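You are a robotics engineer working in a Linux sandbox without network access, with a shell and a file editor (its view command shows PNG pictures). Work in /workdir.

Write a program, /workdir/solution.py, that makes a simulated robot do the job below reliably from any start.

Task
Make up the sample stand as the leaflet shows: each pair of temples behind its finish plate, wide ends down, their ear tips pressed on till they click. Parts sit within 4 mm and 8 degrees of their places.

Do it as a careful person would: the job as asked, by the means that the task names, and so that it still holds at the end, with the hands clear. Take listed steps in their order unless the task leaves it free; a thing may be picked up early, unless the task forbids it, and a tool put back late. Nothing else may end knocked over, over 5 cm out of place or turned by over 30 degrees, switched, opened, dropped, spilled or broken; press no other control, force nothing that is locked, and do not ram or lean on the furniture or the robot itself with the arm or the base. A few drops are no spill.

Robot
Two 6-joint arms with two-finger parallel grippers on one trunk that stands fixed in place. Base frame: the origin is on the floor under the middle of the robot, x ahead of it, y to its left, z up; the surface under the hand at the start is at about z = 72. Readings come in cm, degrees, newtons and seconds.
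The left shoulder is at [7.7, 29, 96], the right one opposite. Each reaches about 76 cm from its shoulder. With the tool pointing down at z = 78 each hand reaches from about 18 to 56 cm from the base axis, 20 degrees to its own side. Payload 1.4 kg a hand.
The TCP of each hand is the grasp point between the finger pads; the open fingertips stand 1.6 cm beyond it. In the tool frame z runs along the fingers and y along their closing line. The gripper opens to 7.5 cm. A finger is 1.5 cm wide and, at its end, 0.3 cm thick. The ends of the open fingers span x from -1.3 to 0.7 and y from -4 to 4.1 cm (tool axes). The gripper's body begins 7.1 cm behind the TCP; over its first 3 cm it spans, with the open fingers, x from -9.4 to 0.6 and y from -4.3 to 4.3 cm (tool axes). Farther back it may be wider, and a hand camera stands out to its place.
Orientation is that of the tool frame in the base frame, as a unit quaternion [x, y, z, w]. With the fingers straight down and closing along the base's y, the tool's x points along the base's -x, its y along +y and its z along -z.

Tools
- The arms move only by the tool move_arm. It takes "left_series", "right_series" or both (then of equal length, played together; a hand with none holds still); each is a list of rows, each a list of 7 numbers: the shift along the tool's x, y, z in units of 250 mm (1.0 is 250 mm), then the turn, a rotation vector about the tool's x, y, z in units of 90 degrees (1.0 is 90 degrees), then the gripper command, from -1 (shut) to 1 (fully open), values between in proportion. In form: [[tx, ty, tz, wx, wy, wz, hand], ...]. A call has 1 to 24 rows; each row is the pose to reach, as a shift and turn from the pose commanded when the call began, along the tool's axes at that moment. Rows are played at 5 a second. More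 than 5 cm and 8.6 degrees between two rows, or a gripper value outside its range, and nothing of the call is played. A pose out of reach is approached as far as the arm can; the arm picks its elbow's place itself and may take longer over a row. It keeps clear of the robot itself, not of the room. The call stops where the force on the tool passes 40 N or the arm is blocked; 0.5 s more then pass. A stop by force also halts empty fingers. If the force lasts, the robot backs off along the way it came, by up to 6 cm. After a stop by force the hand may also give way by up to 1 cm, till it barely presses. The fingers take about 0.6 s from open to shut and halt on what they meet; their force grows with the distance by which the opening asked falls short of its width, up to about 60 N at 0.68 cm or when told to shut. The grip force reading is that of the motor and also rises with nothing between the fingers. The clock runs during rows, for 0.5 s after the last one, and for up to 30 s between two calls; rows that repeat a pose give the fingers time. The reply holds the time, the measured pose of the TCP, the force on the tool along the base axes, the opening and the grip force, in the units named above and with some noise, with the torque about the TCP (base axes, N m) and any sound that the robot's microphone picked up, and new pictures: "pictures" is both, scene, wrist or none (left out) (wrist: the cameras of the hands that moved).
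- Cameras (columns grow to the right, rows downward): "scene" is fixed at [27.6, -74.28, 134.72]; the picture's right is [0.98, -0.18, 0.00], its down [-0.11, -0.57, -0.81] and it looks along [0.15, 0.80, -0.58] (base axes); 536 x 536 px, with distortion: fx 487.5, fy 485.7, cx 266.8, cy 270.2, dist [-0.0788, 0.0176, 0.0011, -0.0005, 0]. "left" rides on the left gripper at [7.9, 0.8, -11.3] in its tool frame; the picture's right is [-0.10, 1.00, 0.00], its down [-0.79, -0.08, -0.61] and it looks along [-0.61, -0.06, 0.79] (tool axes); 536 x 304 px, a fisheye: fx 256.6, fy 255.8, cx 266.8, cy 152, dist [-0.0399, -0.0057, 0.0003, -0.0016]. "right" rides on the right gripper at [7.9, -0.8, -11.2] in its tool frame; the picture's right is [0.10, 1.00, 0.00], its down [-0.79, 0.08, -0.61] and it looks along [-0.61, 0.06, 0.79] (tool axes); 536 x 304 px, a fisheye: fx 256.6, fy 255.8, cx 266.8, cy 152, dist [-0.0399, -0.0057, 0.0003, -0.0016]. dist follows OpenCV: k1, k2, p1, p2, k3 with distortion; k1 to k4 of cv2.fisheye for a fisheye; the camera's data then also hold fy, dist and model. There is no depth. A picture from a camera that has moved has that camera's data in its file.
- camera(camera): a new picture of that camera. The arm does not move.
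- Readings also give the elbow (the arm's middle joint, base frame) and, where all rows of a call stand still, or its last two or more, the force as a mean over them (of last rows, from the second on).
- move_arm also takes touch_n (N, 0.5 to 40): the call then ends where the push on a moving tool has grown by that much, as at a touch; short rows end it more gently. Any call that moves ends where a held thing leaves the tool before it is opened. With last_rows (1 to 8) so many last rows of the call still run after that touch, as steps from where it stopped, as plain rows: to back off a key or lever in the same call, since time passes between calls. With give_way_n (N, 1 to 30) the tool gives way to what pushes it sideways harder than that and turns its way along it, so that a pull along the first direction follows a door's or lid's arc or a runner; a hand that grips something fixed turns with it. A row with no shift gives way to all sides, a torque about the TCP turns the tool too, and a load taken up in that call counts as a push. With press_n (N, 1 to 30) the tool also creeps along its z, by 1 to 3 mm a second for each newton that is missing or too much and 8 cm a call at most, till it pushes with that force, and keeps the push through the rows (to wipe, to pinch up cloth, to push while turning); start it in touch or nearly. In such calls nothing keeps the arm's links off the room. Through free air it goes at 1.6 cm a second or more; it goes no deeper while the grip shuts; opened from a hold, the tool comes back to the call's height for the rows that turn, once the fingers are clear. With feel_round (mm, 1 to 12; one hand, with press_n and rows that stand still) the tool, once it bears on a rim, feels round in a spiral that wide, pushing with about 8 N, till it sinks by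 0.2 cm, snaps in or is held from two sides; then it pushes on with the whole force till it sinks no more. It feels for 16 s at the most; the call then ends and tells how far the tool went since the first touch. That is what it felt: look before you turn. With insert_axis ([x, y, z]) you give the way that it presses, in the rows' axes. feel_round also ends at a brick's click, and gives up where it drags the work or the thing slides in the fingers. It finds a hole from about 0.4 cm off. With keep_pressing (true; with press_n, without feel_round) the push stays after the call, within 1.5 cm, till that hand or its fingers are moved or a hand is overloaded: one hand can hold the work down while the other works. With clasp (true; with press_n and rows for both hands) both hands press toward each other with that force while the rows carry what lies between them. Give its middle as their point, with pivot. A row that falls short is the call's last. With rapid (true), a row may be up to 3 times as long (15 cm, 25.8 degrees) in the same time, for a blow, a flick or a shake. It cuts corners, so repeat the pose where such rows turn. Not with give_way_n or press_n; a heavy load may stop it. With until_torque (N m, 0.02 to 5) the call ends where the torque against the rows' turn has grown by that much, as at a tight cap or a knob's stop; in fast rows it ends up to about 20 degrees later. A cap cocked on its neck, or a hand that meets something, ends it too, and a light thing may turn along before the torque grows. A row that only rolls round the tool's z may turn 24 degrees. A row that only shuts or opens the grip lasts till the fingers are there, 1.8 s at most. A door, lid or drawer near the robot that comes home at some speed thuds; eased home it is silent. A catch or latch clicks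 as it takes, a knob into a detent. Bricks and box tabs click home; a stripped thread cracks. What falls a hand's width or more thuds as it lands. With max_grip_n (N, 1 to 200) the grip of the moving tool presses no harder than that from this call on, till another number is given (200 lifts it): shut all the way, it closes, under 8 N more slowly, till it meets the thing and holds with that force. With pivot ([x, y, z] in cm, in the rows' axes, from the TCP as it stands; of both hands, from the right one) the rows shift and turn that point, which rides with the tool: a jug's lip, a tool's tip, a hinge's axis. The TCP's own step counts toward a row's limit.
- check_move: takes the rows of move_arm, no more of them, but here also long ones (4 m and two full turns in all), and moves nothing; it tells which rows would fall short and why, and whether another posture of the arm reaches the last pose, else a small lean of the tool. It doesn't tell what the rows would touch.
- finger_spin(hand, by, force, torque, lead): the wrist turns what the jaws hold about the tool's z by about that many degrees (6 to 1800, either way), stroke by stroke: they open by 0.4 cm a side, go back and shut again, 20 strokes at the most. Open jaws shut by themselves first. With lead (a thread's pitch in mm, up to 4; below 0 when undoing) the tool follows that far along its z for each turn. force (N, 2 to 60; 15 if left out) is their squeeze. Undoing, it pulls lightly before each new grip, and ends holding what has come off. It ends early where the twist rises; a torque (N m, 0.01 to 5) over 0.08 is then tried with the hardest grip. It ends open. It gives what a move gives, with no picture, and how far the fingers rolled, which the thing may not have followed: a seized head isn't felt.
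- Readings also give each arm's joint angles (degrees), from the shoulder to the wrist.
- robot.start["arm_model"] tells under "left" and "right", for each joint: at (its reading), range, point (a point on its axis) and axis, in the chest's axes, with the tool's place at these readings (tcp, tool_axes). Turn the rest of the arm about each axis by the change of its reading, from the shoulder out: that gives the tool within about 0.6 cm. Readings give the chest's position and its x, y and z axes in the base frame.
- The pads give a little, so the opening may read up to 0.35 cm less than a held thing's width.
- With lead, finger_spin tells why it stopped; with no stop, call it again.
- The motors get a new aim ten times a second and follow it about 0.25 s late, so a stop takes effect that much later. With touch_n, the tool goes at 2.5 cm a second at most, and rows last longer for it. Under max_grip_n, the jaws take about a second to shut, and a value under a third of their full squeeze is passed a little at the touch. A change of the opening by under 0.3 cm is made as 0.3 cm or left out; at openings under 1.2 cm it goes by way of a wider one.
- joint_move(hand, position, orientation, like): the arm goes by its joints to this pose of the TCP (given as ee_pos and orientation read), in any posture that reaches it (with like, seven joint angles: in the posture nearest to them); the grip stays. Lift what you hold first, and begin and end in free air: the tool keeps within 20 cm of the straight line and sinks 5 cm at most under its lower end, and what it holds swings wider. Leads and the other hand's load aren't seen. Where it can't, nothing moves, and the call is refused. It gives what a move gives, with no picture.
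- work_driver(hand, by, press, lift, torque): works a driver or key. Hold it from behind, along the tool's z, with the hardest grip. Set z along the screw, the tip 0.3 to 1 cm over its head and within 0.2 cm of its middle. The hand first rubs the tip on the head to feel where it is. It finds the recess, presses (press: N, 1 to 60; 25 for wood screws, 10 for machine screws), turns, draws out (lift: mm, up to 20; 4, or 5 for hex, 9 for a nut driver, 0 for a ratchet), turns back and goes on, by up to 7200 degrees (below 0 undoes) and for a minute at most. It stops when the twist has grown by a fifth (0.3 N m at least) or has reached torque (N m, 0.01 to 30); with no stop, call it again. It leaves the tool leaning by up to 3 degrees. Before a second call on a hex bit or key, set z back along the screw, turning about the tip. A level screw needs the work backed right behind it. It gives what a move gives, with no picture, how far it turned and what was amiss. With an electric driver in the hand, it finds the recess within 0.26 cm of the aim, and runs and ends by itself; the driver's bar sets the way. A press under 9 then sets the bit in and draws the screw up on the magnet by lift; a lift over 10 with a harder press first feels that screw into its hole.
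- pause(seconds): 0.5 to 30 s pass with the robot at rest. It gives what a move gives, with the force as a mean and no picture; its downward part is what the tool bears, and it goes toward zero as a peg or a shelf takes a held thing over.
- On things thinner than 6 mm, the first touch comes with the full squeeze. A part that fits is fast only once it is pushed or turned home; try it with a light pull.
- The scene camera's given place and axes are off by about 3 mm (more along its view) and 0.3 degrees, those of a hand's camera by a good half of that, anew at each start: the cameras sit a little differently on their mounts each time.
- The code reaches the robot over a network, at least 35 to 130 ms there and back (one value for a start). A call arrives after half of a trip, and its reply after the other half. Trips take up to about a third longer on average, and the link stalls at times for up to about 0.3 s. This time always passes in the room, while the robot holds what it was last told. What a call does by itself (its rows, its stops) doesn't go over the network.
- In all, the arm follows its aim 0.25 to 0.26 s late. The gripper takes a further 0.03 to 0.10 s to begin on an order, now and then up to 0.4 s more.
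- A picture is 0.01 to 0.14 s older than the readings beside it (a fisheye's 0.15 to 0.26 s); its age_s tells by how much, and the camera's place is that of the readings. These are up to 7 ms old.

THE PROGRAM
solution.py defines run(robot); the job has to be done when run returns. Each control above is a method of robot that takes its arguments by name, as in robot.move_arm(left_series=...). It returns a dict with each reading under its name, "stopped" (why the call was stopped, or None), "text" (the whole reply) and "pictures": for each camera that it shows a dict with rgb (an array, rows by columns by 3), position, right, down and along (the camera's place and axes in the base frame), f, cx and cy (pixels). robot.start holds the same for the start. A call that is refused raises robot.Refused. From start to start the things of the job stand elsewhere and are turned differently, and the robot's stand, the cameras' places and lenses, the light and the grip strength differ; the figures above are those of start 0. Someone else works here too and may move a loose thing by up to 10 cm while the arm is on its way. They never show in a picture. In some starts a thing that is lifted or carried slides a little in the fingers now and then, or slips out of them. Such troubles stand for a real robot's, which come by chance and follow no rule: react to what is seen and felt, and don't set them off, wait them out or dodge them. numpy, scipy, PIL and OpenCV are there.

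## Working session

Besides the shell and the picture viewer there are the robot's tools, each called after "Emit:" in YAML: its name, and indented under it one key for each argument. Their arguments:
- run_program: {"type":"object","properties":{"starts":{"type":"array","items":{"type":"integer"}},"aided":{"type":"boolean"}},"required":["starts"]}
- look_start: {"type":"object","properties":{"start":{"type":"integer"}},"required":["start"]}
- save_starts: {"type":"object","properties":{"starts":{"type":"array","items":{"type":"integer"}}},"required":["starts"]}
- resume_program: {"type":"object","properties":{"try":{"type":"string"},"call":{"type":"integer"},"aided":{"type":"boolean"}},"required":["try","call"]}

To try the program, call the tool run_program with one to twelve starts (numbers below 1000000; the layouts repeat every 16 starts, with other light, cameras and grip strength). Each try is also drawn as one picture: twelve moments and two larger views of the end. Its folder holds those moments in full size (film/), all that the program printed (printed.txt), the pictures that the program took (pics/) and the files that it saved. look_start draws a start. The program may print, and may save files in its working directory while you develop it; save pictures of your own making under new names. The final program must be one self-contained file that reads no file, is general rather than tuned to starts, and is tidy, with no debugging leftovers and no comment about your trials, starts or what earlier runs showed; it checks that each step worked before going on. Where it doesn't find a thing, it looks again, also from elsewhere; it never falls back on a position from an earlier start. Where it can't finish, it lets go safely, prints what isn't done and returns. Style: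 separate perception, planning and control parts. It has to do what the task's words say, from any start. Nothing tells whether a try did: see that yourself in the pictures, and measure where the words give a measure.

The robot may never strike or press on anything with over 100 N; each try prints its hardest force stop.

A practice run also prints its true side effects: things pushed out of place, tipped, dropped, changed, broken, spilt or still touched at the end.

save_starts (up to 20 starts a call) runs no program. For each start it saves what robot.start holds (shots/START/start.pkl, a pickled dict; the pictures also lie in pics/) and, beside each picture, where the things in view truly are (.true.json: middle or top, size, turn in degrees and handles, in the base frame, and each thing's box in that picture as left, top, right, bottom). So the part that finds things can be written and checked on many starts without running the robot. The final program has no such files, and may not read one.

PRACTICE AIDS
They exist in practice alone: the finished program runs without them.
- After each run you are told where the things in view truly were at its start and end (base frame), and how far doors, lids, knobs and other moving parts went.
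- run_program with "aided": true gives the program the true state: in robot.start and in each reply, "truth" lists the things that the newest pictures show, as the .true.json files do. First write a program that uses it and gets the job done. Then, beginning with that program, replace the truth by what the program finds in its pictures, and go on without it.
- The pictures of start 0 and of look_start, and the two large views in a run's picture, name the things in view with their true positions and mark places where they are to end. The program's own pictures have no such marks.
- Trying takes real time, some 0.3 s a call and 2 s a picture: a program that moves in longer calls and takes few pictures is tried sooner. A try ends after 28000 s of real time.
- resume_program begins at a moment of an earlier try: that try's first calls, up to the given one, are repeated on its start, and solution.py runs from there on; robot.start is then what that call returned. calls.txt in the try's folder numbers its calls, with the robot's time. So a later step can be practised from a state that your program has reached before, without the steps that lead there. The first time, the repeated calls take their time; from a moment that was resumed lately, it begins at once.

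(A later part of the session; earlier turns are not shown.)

```bash
cd /workdir; cat src/00* src/10_geometry.py src/20_vision.py 2>/dev/null
```

```text
"""Makes up the sample stand: temples, then ear tips, then finish plates.

Lengths are in cm, angles in degrees, poses are 4 x 4 matrices in the base frame.
"""
import contextlib
import functools
import itertools

import cv2
import numpy as np
from scipy.optimize import linear_sum_assignment
from scipy.spatial import ConvexHull
from scipy.spatial.distance import cdist
from scipy.spatial.transform import Rotation

# ======================================================================================
# Geometry and kinematics
# ======================================================================================

X, Y, Z = np.eye(3)
SIDES = ("left", "right")
OTHER = {"left": "right", "right": "left"}
MIRROR = {"left": -1, "right": 1}
JOINT_RANGE = np.array([[-148, 173], [-88, 118], [24, 175], [-88, 88], [2, 178], [-118, 118]], float)
UPPER_ARM = 26.4
FOREARM = np.array([24.5, 0, 6.0])
WRIST_LINK = 7.4
WRIST_TO_TCP = np.array([-4.4, 0, -16.63])
POINTING_DOWN = np.diag([-1.0, 1, -1])


def unit(v):
    return v / (np.linalg.norm(v, axis=-1, keepdims=True) + 1e-12)


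def about(axis, degrees):
    """Rotation matrix about coordinate axis 0, 1 or 2."""
    c, s = np.cos(np.radians(degrees)), np.sin(np.radians(degrees))
    i, j = (axis + 1) % 3, (axis + 2) % 3
    m = np.eye(3)
    m[i, i], m[i, j], m[j, i], m[j, j] = c, -s, s, c
    return m


def turn(vector):
    return cv2.Rodrigues(np.radians(np.asarray(vector, float)))[0]


def turn_of(matrix):
    return Rotation.from_matrix(matrix[:3, :3]).as_rotvec(degrees=True)


def pose(position=(0, 0, 0), rotation=None):
    m = np.eye(4)
    m[:3, 3] = position
    if rotation is not None:
        m[:3, :3] = rotation
    return m


HALF_TURN = pose(rotation=about(2, 180))


def inverse(m):
    return pose(-m[:3, 3] @ m[:3, :3], m[:3, :3].T)


def apply(m, points):
    return np.asarray(points, float) @ m[:3, :3].T + m[:3, 3]


def raised(m, height):
    return pose(height * Z) @ m


def heading(m):
    return np.degrees(np.arctan2(m[1, 0], m[0, 0]))


def corners(low, high):
    return np.array(list(itertools.product(*zip(low, high))), float)


def shoulder(side):
    return np.array([6, -30.0 * MIRROR[side], 96])


def chain(side, q):
    """The tool's pose, and a point on and the direction of each joint's axis."""
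    s = MIRROR[side]
    r1 = about(2, s * q[0])
    r2 = r1 @ about(1, q[1])
    r3 = r2 @ about(1, q[2] - 90)
    r4 = r3 @ about(1, q[3] - 90)
    r6 = r4 @ about(0, -s * (q[4] - 90)) @ about(2, -s * q[5])
    base = shoulder(side)
    upper = base + 2 * r1[:, 0]
    elbow = upper + UPPER_ARM * r2[:, 2]
    fore = elbow + r3 @ FOREARM
    wrist = fore - WRIST_LINK * r4[:, 2]
    tool = pose(wrist + r6 @ WRIST_TO_TCP, r6 @ POINTING_DOWN)
    axes = [s * Z, r1[:, 1], r1[:, 1], r1[:, 1], -s * r4[:, 0], -s * r6[:, 2]]
    return tool, np.array([base, upper, elbow, fore, wrist, wrist]), np.array(axes)


def forward(side, q):
    return chain(side, q)[0]


def jacobian(side, q, point):
    """Shift (cm) of a point of the tool, and the tool's turn, for a degree at each joint."""
    _, points, axes = chain(side, q)
    return np.vstack([np.radians(np.cross(axes, point - points)).T, axes.T])


def joints_for(side, tool):
    """Joint angles that give this pose of the tool, or None beyond the arm's length."""
    s = MIRROR[side]
    r6 = tool[:3, :3] @ POINTING_DOWN
    wrist = tool[:3, 3] - r6 @ WRIST_TO_TCP - shoulder(side)
    swing = np.degrees(np.arctan2(wrist[1], wrist[0]))
    m = about(2, -swing) @ r6
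    lean = np.arctan2(m[0, 2], m[2, 2])
    out = np.hypot(wrist[0], wrist[1]) + WRIST_LINK * np.sin(lean) - 2
    up = wrist[2] + WRIST_LINK * np.cos(lean)
    fore = np.linalg.norm(FOREARM)
    cosine = (out ** 2 + up ** 2 - UPPER_ARM ** 2 - fore ** 2) / (2 * UPPER_ARM * fore)
    if abs(cosine) > 1:
        return None
    bend = np.arccos(cosine)
    q2 = np.degrees(np.arctan2(out, up) - np.arctan2(fore * np.sin(bend), UPPER_ARM + fore * cosine))
    q3 = np.degrees(bend + np.arctan2(FOREARM[2], FOREARM[0]))
    q5 = 90 + s * np.degrees(np.arcsin(np.clip(m[1, 2], -1, 1)))
    q6 = -s * np.degrees(np.arctan2(m[1, 0], m[1, 1]))
    return np.array([s * swing, q2, q3, np.degrees(lean) - q2 - q3 + 180, q5, q6])


def joint_room(q):
    """Degrees left to the nearest joint limit."""
    return -np.inf if q is None else min((q - JOINT_RANGE[:, 0]).min(), (JOINT_RANGE[:, 1] - q).min())


def gripper_pieces(opening):
    """The gripper as convex pieces (their corners) in the tool frame."""
    pieces = []
    for s in (1, -1):
        def ring(back, z, thickness):
            return [(x, s * (opening / 2 + y), z) for x in (back, 0.6) for y in (0, thickness)]
        rings = [ring(-0.55, 1.6, 0.28), ring(-2.9, -0.7, 0.68), ring(-5.3, -3, 1.56),
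                 ring(-9.7, -4.6, 2.2) + ring(-9.7, -6, 2.5)]
        pieces += [np.array(a + b) for a, b in zip(rings, rings[1:])]
    return pieces + [corners((-10, -4.3, -8.3), (0.6, 4.3, -6)), corners((-7.4, -3, -20), (-1.4, 3, -8.3)),
                     corners((6.4, -2.4, -13.5), (9.6, 2.4, -9.8)), corners((-2, -1.5, -13), (7, 1.5, -11))]

# ======================================================================================
# Perception: pictures, shapes and their edges
# ======================================================================================

CAMERA_MOUNT = {"left": pose((7.90, 0.77, -11.24), turn((-28.46, -31.38, 91.79))),
                "right": pose((7.90, -0.77, -11.22), turn((-30.58, -27.73, 81.12)))}


class Picture:
    """A picture with its lens. Colours are kept as logarithms: brightness, redness and blueness."""

    def __init__(self, name, data):
        self.name = name
        self.rgb = np.asarray(data["rgb"])
        u, _, v = np.linalg.svd(np.column_stack([data["right"], data["down"], data["along"]]))
        self.stated_pose = pose(data["position"], u @ v)
        self.focal = np.array([data["f"], data["fy"]])
        self.centre = np.array([data["cx"], data["cy"]])
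        self.distortion = np.array(data["dist"])
        self.fisheye = data["model"] == "fisheye"
        smooth = cv2.GaussianBlur(self.rgb.astype(np.float32), (0, 0), 0.55)
        red, green, blue = np.moveaxis(np.log(smooth + 18), 2, 0)
        self.colours = np.dstack([np.log(smooth.mean(2) + 18), red - green, blue - green])
        self.grey = np.array([4.6, 0, 0])

    def project(self, points):
        """Pixels of points given in the camera's frame."""
        k = self.distortion
        if self.fisheye:
            radius = np.hypot(points[..., 0], points[..., 1]) + 1e-9
            angle = np.minimum(np.arctan2(radius, points[..., 2]), 1.4)
            plane = points[..., :2] * (angle * np.polyval([*k[::-1], 1], angle ** 2) / radius)[..., None]
        else:
            x, y = np.moveaxis(np.clip(points[..., :2] / np.maximum(points[..., 2:], 1e-3), -2, 2), -1, 0)
            r2 = x * x + y * y
            gain = 1 + r2 * (k[0] + r2 * (k[1] + r2 * k[4]))
            plane = np.stack([x * gain + 2 * k[2] * x * y + k[3] * (r2 + 2 * x * x),
                              y * gain + 2 * k[3] * x * y + k[2] * (r2 + 2 * y * y)], -1)
        return plane * self.focal + self.centre

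    def inside(self, pixels, margin=3):
        size = np.array(self.rgb.shape[1::-1])
        within = ((pixels >= margin) & (pixels <= size - 1 - margin)).all(-1)
        if self.fisheye:
            within &= np.linalg.norm(pixels - self.centre, axis=-1) < 1.01 * self.focal[0] - margin
        return within

    def at(self, pixels):
        """Colours at any array of pixels, relative to the table's grey."""
        flat = np.ascontiguousarray(pixels, np.float32).reshape(len(pixels), -1, 2)
        values = cv2.remap(self.colours, flat, None, cv2.INTER_LINEAR, borderMode=cv2.BORDER_REPLICATE)
        return values.reshape(*pixels.shape[:-1], 3) - self.grey.astype(np.float32)


CREASE, OUTLINE, SHAFT, END = range(4)
EDGE = np.dtype([("point", float, 3), ("along", float, 3), ("outward", float, 3), ("half", float), ("kind", int)])


def edges_of(point, along, outward, half, kind):
    edges = np.zeros(len(point), EDGE)
    edges["point"], edges["along"], edges["outward"] = point, along, outward
    edges["half"], edges["kind"] = half, kind
    return edges


class Solid:
    """A convex piece, for hiding and for clearance."""

    def __init__(self, points):
        hull = ConvexHull(points)
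        self.points = hull.points[hull.vertices]
        self.planes = np.unique(hull.equations.round(5), axis=0)
        self.filling = np.array([(a + b) / 2 for a, b in itertools.combinations_with_replacement(self.points, 2)])

    def distance(self, points):
        """Never more than the true distance; below zero inside."""
        return (points @ self.planes[:, :3].T + self.planes[:, 3]).max(-1)

    def hides(self, eye, points, margin):
        start = self.planes[:, :3] @ eye + self.planes[:, 3] - margin
        slope = (points - eye) @ self.planes[:, :3].T
        crossing = -start / np.where(np.abs(slope) < 1e-9, 1e-9, slope)
        enters = np.where(slope < 0, crossing, 0).max(1)
        leaves = np.where(slope >= 0, crossing, 1).min(1)
        return np.maximum(enters, 0) < np.minimum(leaves, 1)


class Prism:
    """A y-z outline (counter-clockwise) drawn along x. Its pieces are the corners of each convex part."""

    def __init__(self, outline, length, pieces=None, spacing=0.35, padding=0):
        ring = np.array([(0, y, z) for y, z in outline], float)
        normals = unit(np.cross(np.roll(ring, -1, 0) - ring, X))
        half = X * length / 2
        self.solids = [Solid(np.vstack([ring[piece] - half, ring[piece] + half])) for piece in pieces or [slice(None)]]
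        lines, surface = [], []
        for i, (a, b) in enumerate(zip(ring, np.roll(ring, -1, 0))):
            lines += [(a - half, a + half, normals[i - 1], normals[i]),
                      (a - half, b - half, -X, normals[i]), (a + half, b + half, X, normals[i])]
            rows, columns = (2 + int(span / (2.5 * spacing)) for span in (np.linalg.norm(b - a), length))
            if normals[i, 2] > -0.5:
                surface += [np.linspace(p - half, p + half, columns) for p in np.linspace(a, b, rows)]
        self.spheres = np.pad(np.vstack(surface), ((0, 0), (0, 1)), constant_values=padding)
        rows = []
        for a, b, first, second in lines:
            count = max(1, int(np.linalg.norm(b - a) / spacing))
            rows += [(a + (b - a) * (k + 0.5) / count, unit(b - a), first, second) for k in range(count)]
        self.samples = np.array(rows)

    def edges(self, eye):
        point, along, first, second = np.moveaxis(self.samples, 1, 0)
        sight = unit(eye - point)
        facing = np.column_stack([(sight * first).sum(1), (sight * second).sum(1)])
        kind = np.where(facing.min(1) > 0, CREASE, OUTLINE)
        return edges_of(point, along, first + second, 0, kind)[facing.max(1) > 0]


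def block(length, depth, height, spacing=0.35):
    back = depth / 2
    return Prism([(-back, 0), (back, 0), (back, height), (-back, height)], length, spacing=spacing)


class Rod:
    """A slim part along z, given by rows of height, half width and half thickness."""

    def __init__(self, sections, squareness):
        self.sections = np.array(sections, float)
        angle = np.radians(np.arange(0, 360, 15))
        ring = np.column_stack([np.cos(angle), np.sin(angle)])
        self.ring = np.sign(ring) * np.abs(ring) ** (2 / squareness)
        self.points = np.array([(a * x, b * y, z) for z, a, b in sections for x, y in self.ring])
        self.solids = [Solid(corners(self.points.min(0), self.points.max(0)))]
        z, half = self.sections.T[:2]
        heights = np.linspace(0.2, z[-1] - 0.3, int(z[-1] / 0.5))
        self.spheres = np.column_stack([heights[:, None] * Z, np.interp(heights, z, half)])

    def edges(self, eye):
        z, a, b = self.sections.T
        heights = np.arange(0.3, z[-1] - 0.45, 0.25)
        across = unit(np.cross(Z, eye))
        radii = np.column_stack([np.interp(heights, z, a), np.interp(heights, z, b)])
        half = ((radii * across[:2]) @ self.ring.T).max(1)
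        found = [edges_of(heights[:, None] * Z, Z, across, half, SHAFT)]
        for height, way, width in ((0, -Z, half[0]), (z[-1], Z, half[-1])):
            outward = unit(np.cross(np.cross(height * Z - eye, way), height * Z - eye))
            point = self.points[np.argmax(self.points @ outward)]
            found.append(edges_of([point - (point @ across) * across], across, outward, width, END))
        return np.concatenate(found)


class OpenFingers:
    """The outline of the fully open fingers, as their own camera sees it."""

    solids = []

    def __init__(self):
        inner = [(-0.55, 3.72, 1.6), (-5.3, 4.12, -3)]
        outer = [(0.6, 4.02, 1.6), (0.6, 4.2, 0.3), (0.6, 4.5, -0.9), (0.6, 5.31, -3)]
        found = []
        for side, (line, way) in itertools.product((1, -1), ((inner, -1), (outer, 1))):
            line = np.array(line) * (1, side, 1)
            for a, b in zip(line, line[1:]):
                points = np.linspace(a, b, int(np.linalg.norm(b - a) / 0.25))[1:]
                found.append(edges_of(points, unit(b - a), way * side * Y, 0, OUTLINE))
        self.outline = np.concatenate(found)

    def edges(self, eye):
        return self.outline


# Brightness, redness and blueness against the table's grey, each with its spread.
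COLOURS = {
    "grey": ((0.3, 0, 0), (0.6, 0.07, 0.07)),
    "white": ((0.75, 0.02, 0), (0.22, 0.07, 0.07)),
    "tan": ((0.1, 0.14, -0.19), (0.6, 0.06, 0.08)),
    "gold": ((0, 0.22, -0.56), (0.5, 0.08, 0.17)),
    "nickel": ((0.25, 0.03, 0), (0.5, 0.05, 0.05)),
    "copper": ((-0.1, 0.5, -0.26), (0.5, 0.15, 0.12)),
    "black": ((-0.85, 0.03, 0.04), (0.28, 0.08, 0.08)),
    "brown": ((-0.5, 0.45, -0.22), (0.4, 0.13, 0.1)),
    "blue": ((-0.2, -0.36, 0.6), (0.5, 0.15, 0.16)),
    "green": ((-0.45, -0.6, -0.35), (0.45, 0.2, 0.13)),
    "red": ((-0.15, 1.03, -0.02), (0.45, 0.2, 0.1)),
}


def likeness(colours, name):
    """From 0 to 1: how well colours fit the named one."""
    if name not in COLOURS:
        return np.ones(colours.shape[:-1])
    mean, spread = COLOURS[name]
    return 1 / (1 + (((colours - mean) / spread) ** 2).sum(-1) ** 2 / 25)


PROFILE_STEP = 0.5
CANDIDATES = 4


def edge_candidates(picture, pixels, normals, half, kind, colour, reach):
    """Searches along each normal. Gives the shifts (pixels) of the likeliest edges and their worth."""
    pad = 14
    shifts = np.arange(-np.ceil(reach.max()) - pad, np.ceil(reach.max()) + pad + 0.1, PROFILE_STEP)
    tangents = normals[:, ::-1] * (1, -1)
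    line = pixels[:, None] + shifts[:, None] * normals[:, None]

    def beside(distance):
        return picture.at(line + (distance * tangents)[:, None])

    def moved(values, distance):
        steps = np.round(np.broadcast_to(distance, len(values)) / PROFILE_STEP).astype(int)
        index = np.clip(np.arange(len(shifts)) + steps[:, None], 0, len(shifts) - 1)
        return values[np.arange(len(values))[:, None], index]

    smear = np.where(kind == END, 0.3 * half, 1.2)[:, None]
    profile = (beside(-smear) + beside(0 * smear) + beside(smear)) / 3
    change = moved(profile, -1) - moved(profile, 1)
    strength = np.linalg.norm(change, axis=2)
    alike = likeness(profile, colour)
    if (kind >= SHAFT).any():
        width = np.maximum(half, 1.2)
        rising, falling = -moved(change, -width), moved(change, width)
        sides = np.sqrt(moved(strength, -width) * moved(strength, width))
        closed = (unit(rising) * unit(falling)).sum(2)
        flanks = np.stack([profile - beside(way * (half + 2.5)[:, None]) for way in (1, -1)])
        ridge = np.linalg.norm(flanks, axis=3).min(0)
        within, beyond = (sum(moved(ridge, way * d) for d in (1.5, 3, 4.5)) / 3 for way in (-1, 1))
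        shaft = (kind == SHAFT)[:, None]
        trust = np.where(shaft, alike * np.clip(1.2 + closed, 0.2, 1),
                         moved(alike, -2.5) * np.clip(1.3 - 1.3 * beyond / (within + 1e-3), 0, 1))
        strength = np.where(shaft, sides, strength)
    else:
        trust = np.maximum(moved(alike, -2), moved(alike, -1.5))
        if colour == "grey":
            differs = np.where(change[..., 0] > 0, 1, 0.5) * (0.3 + 0.7 * moved(alike, 2))
        else:
            differs = np.where(moved(alike, 2.5) <= trust, 1, 0.4)
        trust = trust * np.where((kind == OUTLINE)[:, None], differs, 0.7)
    before, after = moved(strength, -PROFILE_STEP), moved(strength, PROFILE_STEP)
    peak = (strength >= before) & (strength > after) & (np.abs(shifts) <= reach[:, None])
    worth = peak * trust * strength ** 2 / (strength ** 2 + 0.06 ** 2)
    exact = shifts + PROFILE_STEP * np.clip((before - after) / (2 * (before - 2 * strength + after) - 1e-9), -1, 1)
    best = np.argsort(-worth, axis=1)[:, :CANDIDATES]
    return np.take_along_axis(exact, best, 1), np.take_along_axis(worth, best, 1)


def best_shift(model, shifts, worth, noise, random):
    """Finds z, a priori standard normal, for which model @ z meets the most candidates.

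    Gives z and the weight that each edge has in it.
    """
    def votes(z, blur):
        gaps = shifts - (z @ model.T)[..., None]
        return worth * np.exp(-0.5 * (gaps / blur) ** 2)

    def score(z, blur):
        return (votes(z, blur).max(-1) / noise ** 2).sum(-1) - 0.5 * (z ** 2).sum(-1)

    size = model.shape[1]
    spread = np.sqrt((model ** 2).sum(1).mean())
    blurs = np.geomspace(max(0.3 * spread, 1.2), 0.6, 7)
    starts = np.zeros((1, size))
    if spread > 1:
        trials = 1.3 * random.standard_normal((int(min(1500, 150 * spread)), size))
        scores = np.concatenate([score(batch, blurs[0]) for batch in np.array_split(trials, 10)])
        starts = np.vstack([starts, trials[np.argsort(-scores)[:12]]])
    z = starts
    for blur in np.repeat(blurs, 2):
        vote = votes(z, blur)
        total = vote.sum(-1) + 1e-12
        weight = total / (total + 0.25) / noise ** 2 / max(1, blur) ** 2
        aim = (vote * shifts).sum(-1) / total
        normal = np.eye(size) + (model.T * weight[:, None]) @ model
        z = np.linalg.solve(normal, ((weight * aim) @ model)[..., None])[..., 0]
    best = np.argmax(score(z, 0.8))
    return z[best], weight[best], votes(z[best], 0.8).max(-1)
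```

```bash
cd /workdir; cat src/22_belief.py src/24_world.py
```

```text
# ======================================================================================
# Perception: where things are, and how sure that is
# ======================================================================================

def twists_at(place):
    """For a shift along and a turn about each axis of a pose: the shift of the base origin and the turn (radians)."""
    axes = place[:3, :3].T
    spins = np.radians(axes)
    return np.block([[axes, np.zeros((3, 3))], [np.cross(place[:3, 3], spins), spins]])


class Frame:
    """A pose relative to a parent, with six numbers in the belief for its error."""

    def __init__(self, belief, local, parent=None, shape=None, colour=None):
        self.local, self.parent, self.shape, self.colour = local, parent, shape, colour
        self.index = slice(6 * len(belief.frames), 6 * len(belief.frames) + 6)
        belief.frames.append(self)
        belief.covariance = np.pad(belief.covariance, (0, 6))

    @property
    def world(self):
        return self.local if self.parent is None else self.parent.world @ self.local

    def correct(self, error):
        self.local = self.local @ pose(error[:3], turn(error[3:]))

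    def twists(self):
        return twists_at(self.world)

    def lineage(self):
        return [self] + (self.parent.lineage() if self.parent else [])


class ToolFrame(Frame):
    """A hand's true pose: its reading, corrected by an offset at each joint."""

    def __init__(self, belief, side, base):
        super().__init__(belief, np.eye(4), base)
        self.side, self.offsets, self.joints, self.opening = side, np.zeros(6), np.zeros(6), 7.5

    def correct(self, error):
        self.offsets = self.offsets + error
        self.local = forward(self.side, self.joints + self.offsets)

    def twists(self):
        _, points, axes = chain(self.side, self.joints + self.offsets)
        spins = np.radians(axes)
        return np.hstack([np.cross(apply(self.parent.world, points), spins), spins])


class Support:
    """How well a picture bears out a frame's edges, from 0 to 1."""

    def __init__(self, view, votes):
        self.count, self.mean = len(votes), votes.mean()
        groups = [votes[view["lengthwise"] == way] for way in (True, False)]
        self.weakest = min([group.mean() for group in groups if len(group) >= 20], default=self.mean)


class Belief:
    """All frames and the covariance of their errors, improved by fitting edges in pictures."""

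    def __init__(self):
        self.frames = []
        self.covariance = np.zeros((0, 0))
        self.random = np.random.default_rng(0)

    def doubt(self, frame, spread):
        self.covariance[frame.index, frame.index] += np.diag(np.square(spread))

    def doubt_about(self, frame, place, spread):
        """Allows for shifts along and turns about the axes of another pose."""
        model = np.linalg.solve(twists_at(frame.world).T, twists_at(place).T) * spread
        self.covariance[frame.index, frame.index] += model @ model.T

    def forget(self, frame, spread):
        self.covariance[frame.index, :] = self.covariance[:, frame.index] = 0
        self.doubt(frame, spread)

    def correct(self, error):
        for frame in self.frames:
            frame.correct(error[frame.index])

    def snapshot(self):
        return self.covariance.copy(), [dict(vars(frame)) for frame in self.frames]

    def restore(self, snapshot):
        self.covariance = snapshot[0].copy()
        for frame, state in zip(self.frames, snapshot[1]):
            vars(frame).update(state)

    def relative_twists(self, frame, reference):
        """How every error moves a frame against another one."""
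        twists = np.zeros((len(self.covariance), 6))
        for sign, start in ((1, frame), (-1, reference)):
            for link in start.lineage() if start else []:
                twists[link.index] += sign * link.twists()
        return twists

    def sensitivity(self, frame, reference, points, directions):
        """How every error moves points of a frame along directions, against the reference."""
        return np.hstack([directions, np.cross(points, directions)]) @ self.relative_twists(frame, reference).T

    def observe(self, model, gaps, noise):
        """Takes in plain measurements: model @ error = gaps."""
        shared = self.covariance @ model.T
        gain = shared @ np.linalg.inv(model @ shared + np.diag(np.broadcast_to(noise, len(gaps)) ** 2))
        self.covariance -= gain @ shared.T
        self.correct(gain @ gaps)

    def reparent(self, frame, parent):
        """Keeps a frame where it is, but has it ride on another one from now on."""
        change = np.eye(len(self.covariance))
        change[frame.index] = np.linalg.solve(frame.twists().T, self.relative_twists(frame, parent).T)
        self.covariance = change @ self.covariance @ change.T
        frame.local, frame.parent = inverse(parent.world) @ frame.world, parent

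    def visible_edges(self, picture, camera, frame, screens):
        """A frame's edges in view: their pixels, normals, half widths, kinds and sensitivities."""
        eye, world = camera.world, frame.world
        edges = frame.shape.edges(apply(inverse(world), eye[:3, 3]))
        points = apply(world, edges["point"])
        shown = picture.inside(picture.project(apply(inverse(eye), points)), 5)
        for owner, place, solids, margin in screens:
            if shown.any() and not (owner is frame and isinstance(frame.shape, Rod)):
                local = apply(inverse(place), np.vstack([eye[:3, 3], points[shown]]))
                near = -0.02 if owner in (frame, frame.parent) else margin
                shown[shown] = ~np.any([solid.hides(local[0], local[1:], near) for solid in solids], 0)
        edges, points = edges[shown], points[shown]
        nudged = picture.project(apply(inverse(eye), points + 0.01 * np.vstack([np.zeros(3), np.eye(3)])[:, None]))
        pixels, slopes = nudged[0], np.moveaxis(nudged[1:] - nudged[0], 0, 2) / 0.01
        along, outward = (np.einsum("nij,nj->ni", slopes, edges[key] @ world[:3, :3].T) for key in ("along", "outward"))
        normals = unit(along[:, ::-1] * (1, -1))
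        across = (normals * outward).sum(1)
        normals *= np.where(across < 0, -1, 1)[:, None]
        half = edges["half"] * np.where(edges["kind"] == END, np.linalg.norm(along, axis=1), np.abs(across))
        model = self.sensitivity(frame, camera, points, np.einsum("ni,nij->nj", normals, slopes))
        density = np.clip(np.linalg.norm(along, axis=1) * 0.3 / 4, 0.02, 1)
        noise = np.where(edges["kind"] == END, 0.45, 0.9 / np.sqrt(density))
        return dict(pixels=pixels, normals=normals, half=half, kind=edges["kind"], model=model, noise=noise,
                    lengthwise=np.abs(edges["along"][:, 0]) > 0.7)

    def match(self, picture, camera, frames, screens, widest):
        """One round of edge search. Gives the error found, what it takes off the covariance, and the support."""
        views = [(frame, self.visible_edges(picture, camera, frame, screens)) for frame in frames]
        views = [(frame, view) for frame, view in views if len(view["kind"]) >= 4]
        if not views:
            return 0 * self.covariance[0], 0, {}
        values, vectors = np.linalg.eigh(self.covariance)
        root = vectors * np.sqrt(np.maximum(values, 0))
        found = []
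        for frame, view in views:
            reach = np.clip(2 + 3.5 * np.linalg.norm(view["model"] @ root, axis=1), 2.5, widest)
            found.append(edge_candidates(picture, view["pixels"], view["normals"], view["half"], view["kind"],
                                         frame.colour, reach))
        model, noise = (np.concatenate([view[key] for _, view in views]) for key in ("model", "noise"))
        shifts, worth = (np.vstack(column) for column in zip(*found))
        model = model @ root
        values, vectors = np.linalg.eigh(model.T @ model)
        basis = vectors[:, values > min(0.02, values[-1] / 2)][:, -24:]
        model, root = model @ basis, root @ basis
        z, weight, support = best_shift(model, shifts, worth, noise, self.random)
        identity = np.eye(len(z))
        gained = root @ (identity - np.linalg.inv(identity + (model.T * weight) @ model)) @ root.T
        parts = np.split(support, np.cumsum([len(view["kind"]) for _, view in views])[:-1])
        return root @ z, gained, {frame: Support(view, part) for (frame, view), part in zip(views, parts)}

# ======================================================================================
# Perception: the things of the job
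# ======================================================================================

TABLE = 72.0
FINISHES = ("gold", "nickel", "copper", "black")
TIP_FOR = dict(zip(FINISHES, ("brown", "blue", "green", "red")))
COLUMN = dict(zip(FINISHES, (-10.8, -3.6, 3.6, 10.8)))
ROW = 2.6
LOWER_TIER, UPPER_TIER = 2.8, 3.8
STAND_SIZE = (29.2, 10.4)
STAND_SHAPE = Prism([(-5.2, 0), (5.2, 0), (5.2, UPPER_TIER), (0, UPPER_TIER), (0, LOWER_TIER), (-5.2, LOWER_TIER)],
                    29.2, [[0, 1, 4, 5], [1, 2, 3, 4]])
LEAFLET_SHAPE = Prism([(0, 0), (15, 0), (15, 25.8)], 42.4, spacing=0.8, padding=1.2)
RACK_FLOOR = 1.2
TIP_DEPTH = 2.45
PAD = np.array([-0.3, 0, 0.5])
EIGHT_HOLES = list(itertools.product((-4.8, -1.6, 1.6, 4.8), (-2, 2)))


class Trouble(Exception):
    """A step did not work."""


class Gone(Trouble):
    """Fixtures are not where they were."""

    def __init__(self, fixtures):
        super().__init__(f"the {fixtures[0]} is not where it was")
        self.fixtures = fixtures


class Kind:
    """One kind of part and its rack. A part's frame is at the middle of its lower end."""

    def __init__(self, name, shape, size, colours, rack, holes, play):
        self.name, self.shape, self.colours, self.holes, self.play = name, shape, colours, holes, play
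        self.width, self.thickness, self.length = size
        self.rack_size = rack
        self.facings = [np.eye(4), HALF_TURN] if isinstance(shape, Rod) else [np.eye(4)]


TEMPLE = Kind("temple", Rod([(0, 0.3, 0.1), (6.2, 0.27, 0.1), (7.3, 0.19, 0.1), (10.2, 0.18, 0.1), (10.4, 0.07, 0.05)], 5),
              (0.6, 0.2, 10.4), 2 * FINISHES, (13.35, 8.05, 3.1), EIGHT_HOLES, (0.03, 0.03, 0.01, 1.5, 1.5, 2))
TIP = Kind("ear tip", Rod([(0, 0.37, 0.27), (2.4, 0.39, 0.28), (4.2, 0.5, 0.35), (4.8, 0.49, 0.35), (5.3, 0.35, 0.25),
                           (5.55, 0.12, 0.09)], 2.5),
           (1.0, 0.7, 5.6), 2 * tuple(TIP_FOR.values()), (13.4, 8.05, 2.45), EIGHT_HOLES, (0.02, 0.02, 0.01, 0.5, 0.5, 1))
PLATE = Kind("plate", block(4, 0.3, 3.2, 0.25), (4.0, 0.3, 3.2), FINISHES, (12.5, 8.05, 1.85),
             list(itertools.product((-2.7, 2.7), (-2, 2))), (0.02, 0.02, 0.01, 0.7, 0.1, 0.4))
KINDS = (TEMPLE, TIP, PLATE)


class Fixture(Frame):
    """A thing that stands on the table: the stand, a rack or the leaflet."""

    def __init__(self, belief, name, shape, colour, kind=None):
        super().__init__(belief, np.eye(4), None, shape, colour)
        self.name, self.kind = name, kind
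        self.found = self.known = False

    def __str__(self):
        return self.name


class Seat:
    """A place for a part: its pose when home, how far that lies below the mouth, and the colour that belongs there."""

    def __init__(self, kind, frame, position, depth, colour=None):
        self.kind, self.frame, self.local, self.depth, self.colour = kind, frame, pose(position), depth, colour

    @property
    def world(self):
        return self.frame.world @ self.local

    @property
    def fixture(self):
        return self.frame.lineage()[-1]


class Part(Frame):
    def __init__(self, belief, seat, colour):
        super().__init__(belief, seat.local, seat.frame, seat.kind.shape, colour)
        self.kind, self.seat, self.lost = seat.kind, seat, False
        belief.doubt(self, self.kind.play)

    @property
    def found(self):
        return not self.lost and all(link.found for link in self.lineage() if isinstance(link, Fixture))

    def __str__(self):
        return f"{self.colour} {self.kind.name}"


@functools.cache
def solids_at(tenths):
    return [Solid(piece) for piece in gripper_pieces(tenths / 10)]


def gripper_solids(opening):
    return solids_at(round(10 * opening))


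class World:
    """What is known of the arms, the stand, the racks and the parts."""

    def __init__(self):
        self.belief = belief = Belief()
        self.tools, self.cameras, self.greys, self.seen_from = {}, {}, {}, {}
        for side in SIDES:
            tool = self.tools[side] = ToolFrame(belief, side, Frame(belief, np.eye(4)))
            tool.shape = OpenFingers()
            self.cameras[side] = Frame(belief, CAMERA_MOUNT[side], tool)
            belief.doubt(tool.parent, (2, 0.7, 1, 0, 0, 0))
            belief.doubt(tool, (0.8, 1.3, 1.3, 3.5, 1.5, 2.3))
            belief.doubt(self.cameras[side], [0.16] * 6)
        for tool in self.tools.values():
            self.read_joints(tool.side, np.array([5, 25, 85, 70, 90, 0.0]))
            tcp = np.tile(tool.world[:3, 3], (3, 1))
            belief.observe(belief.sensitivity(tool, None, tcp, np.eye(3)), np.zeros(3), 0.6)
        self.stand = Fixture(belief, "stand", STAND_SHAPE, "tan")
        self.leaflet = Fixture(belief, "leaflet", LEAFLET_SHAPE, "white")
        self.racks = {kind: Fixture(belief, kind.name + " rack", block(*kind.rack_size), "grey", kind) for kind in KINDS}
        self.fixtures = [self.stand, *self.racks.values(), self.leaflet]
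        self.seats = [Seat(kind, rack, (x, y, RACK_FLOOR), kind.rack_size[2] - RACK_FLOOR)
                      for kind, rack in self.racks.items() for x, y in kind.holes]
        colours = itertools.chain(*(kind.colours for kind in KINDS))
        self.parts = [Part(belief, seat, colour) for seat, colour in zip(self.seats, colours)]
        for finish, x in COLUMN.items():
            self.seats += [Seat(TEMPLE, self.stand, (x + offset, ROW, 2.0), UPPER_TIER - 2.0, finish) for offset in (-1.6, 1.6)]
            self.seats.append(Seat(PLATE, self.stand, (x, -ROW, 2.0), LOWER_TIER - 2.0, finish))

    @property
    def things(self):
        """The fixtures and parts whose places are known."""
        return [thing for thing in self.fixtures + self.parts if thing.found]

    def part_in(self, seat):
        return next((part for part in self.parts if part.seat is seat), None)

    def contents(self, fixture):
        return [part for part in self.parts if fixture in part.lineage()]

    def read_joints(self, side, joints):
        self.tools[side].joints = joints
        self.tools[side].correct(np.zeros(6))

    def joints_to(self, side, place):
        """The joint readings at which the tool truly has this pose, or None."""
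        tool = self.tools[side]
        joints = joints_for(side, inverse(tool.parent.world) @ place)
        return None if joints is None else joints - tool.offsets

    def tool_at(self, side, joints):
        tool = self.tools[side]
        return tool.parent.world @ forward(side, joints + tool.offsets)

    def screens(self, camera):
        """Everything that can hide an edge: owner, pose, solids and margin."""
        screens = [(thing, thing.world, thing.shape.solids, 0.08) for thing in self.things]
        for side, tool in self.tools.items():
            own = side == camera
            screens.append((tool, tool.world, gripper_solids(tool.opening)[:7 if own else None], 0.12 if own else 0.4))
        return screens

    def pixels(self, picture, points):
        return picture.project(apply(inverse(self.cameras[picture.name].world), points))

    def in_sight(self, picture, points, margin, but=()):
        """Which points the picture shows, if anything but the given owners can hide them."""
        shown = picture.inside(self.pixels(picture, points))
        for owner, place, solids, _ in self.screens(picture.name):
            if owner not in but:
                local = apply(inverse(place), np.vstack([self.cameras[picture.name].world[:3, 3], points[shown]]))
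                shown[shown] = ~np.any([solid.hides(local[0], local[1:], margin) for solid in solids], 0)
        return shown

    def colours_at(self, picture, points):
        return picture.at(self.pixels(picture, points)[:, None])[:, 0] if len(points) else np.zeros((0, 3))

    def balance(self, picture):
        """Takes the table's grey as the measure of the picture's colours."""
        points = np.array(list(itertools.product(np.arange(32, 72, 1.5), np.arange(-30, 33, 1.5), [TABLE])))
        picture.grey = self.greys.get(picture.name, picture.grey)
        colours = self.colours_at(picture, points[self.in_sight(picture, points, 0.4)])
        greyish = colours[(np.abs(colours) < (0.5, 0.12, 0.12)).all(1)]
        if len(greyish) > 15:
            picture.grey = self.greys[picture.name] = picture.grey + np.median(greyish, 0)

    def receive(self, side, data):
        """Makes a picture ready for fitting, and allows for the arms' travel since the last one."""
        picture = Picture(side, data)
        self.read_joints(side, joints_for(side, picture.stated_pose @ inverse(CAMERA_MOUNT[side])))
        for tool in self.tools.values():
            travel = np.abs(tool.joints - self.seen_from.get(tool.side, tool.joints)).max()
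            self.seen_from[tool.side] = tool.joints
            self.belief.doubt(tool, [min(0.03 + min(0.2 * travel, 0.04) + 0.008 * travel, 0.3)] * 6)
            self.belief.doubt(tool.parent, [min(0.01 + 0.003 * travel, 0.12)] * 3 + [0] * 3)
        self.balance(picture)
        return picture

    def fit(self, picture, frames, widths=(22, 5), screens=None):
        """Fits frames to a picture. Gives the support for each one in view."""
        gained, support = 0, {}
        for widest in widths:
            error, gained, support = self.belief.match(picture, self.cameras[picture.name], frames,
                                                       self.screens(picture.name) if screens is None else screens, widest)
            self.belief.correct(error)
        self.belief.covariance -= gained
        return support

    def calibrate_mount(self, picture):
        """Finds how the camera sits on its hand from the open fingers."""
        self.fit(picture, [self.tools[picture.name]], (12, 3), [])

    def landmarks(self):
        """The stand, the racks, and the parts that stand in them without much play."""
        fixtures = [fixture for fixture in self.fixtures if fixture.found and fixture is not self.leaflet]
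        return fixtures + [part for part in self.parts if part.kind is not TEMPLE and part.parent in fixtures and part.parent.known]

    def track(self, picture, subjects=(), widths=(22, 5)):
        """Fits landmarks and subjects to a picture and gives their support.

        Where a fixture near by is not borne out, nothing is taken from the picture.
        """
        before = self.belief.snapshot()
        support = self.fit(picture, list(dict.fromkeys([*self.landmarks(), *subjects])), widths)
        eye = self.cameras[picture.name].world[:3, 3]
        gone = [fixture for fixture in self.fixtures if fixture in support and support[fixture].count > 90
                and support[fixture].mean < 0.17 and np.linalg.norm(fixture.world[:3, 3] - eye) < 35]
        if gone:
            self.belief.restore(before)
            raise Gone(gone)
        return support

    def loosen(self, fixture):
        """Allows for a fixture having been nudged."""
        self.belief.doubt(fixture, (0.06, 0.06, 0, 0, 0, 0.2))

    def take_into(self, part, tool):
        """Has a part ride with a hand, midway between the fingers that have shut on it."""
        self.belief.doubt(part, part.kind.play)
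        self.belief.reparent(part, tool)
        part.seat = None
        self.centre_between_fingers(part)

    def centre_between_fingers(self, part):
        tool = part.parent
        point = apply(part.world, [apply(inverse(part.local), PAD)[2] * Z])
        gap = -apply(inverse(tool.world), point)[:, 1]
        self.belief.observe(self.belief.sensitivity(part, tool, point, tool.world[None, :3, 1]), gap, 0.05)

    def rest_on(self, part, seat):
        """Takes in that a held part's foot has come down on the rim of a seat."""
        foot = part.world[None, :3, 3]
        gap = seat.depth - 0.03 - apply(inverse(seat.world), foot)[:, 2]
        self.belief.observe(self.belief.sensitivity(part, seat.frame, foot, Z[None]), gap, 0.06)

    def settle_into(self, part, seat):
        """Takes a part to stand in a seat from now on, leaning as it was last seen."""
        rotation = seat.frame.world[:3, :3].T @ part.world[:3, :3]
        lean = turn_of(rotation @ about(2, 180 * (rotation[0, 0] < 0)))
        limit = 2 * np.array(part.kind.play[3:])
        part.local, part.parent, part.seat = seat.local @ pose(rotation=turn(np.clip(lean, -limit, limit))), seat.frame, seat
        self.belief.forget(part, part.kind.play)
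```

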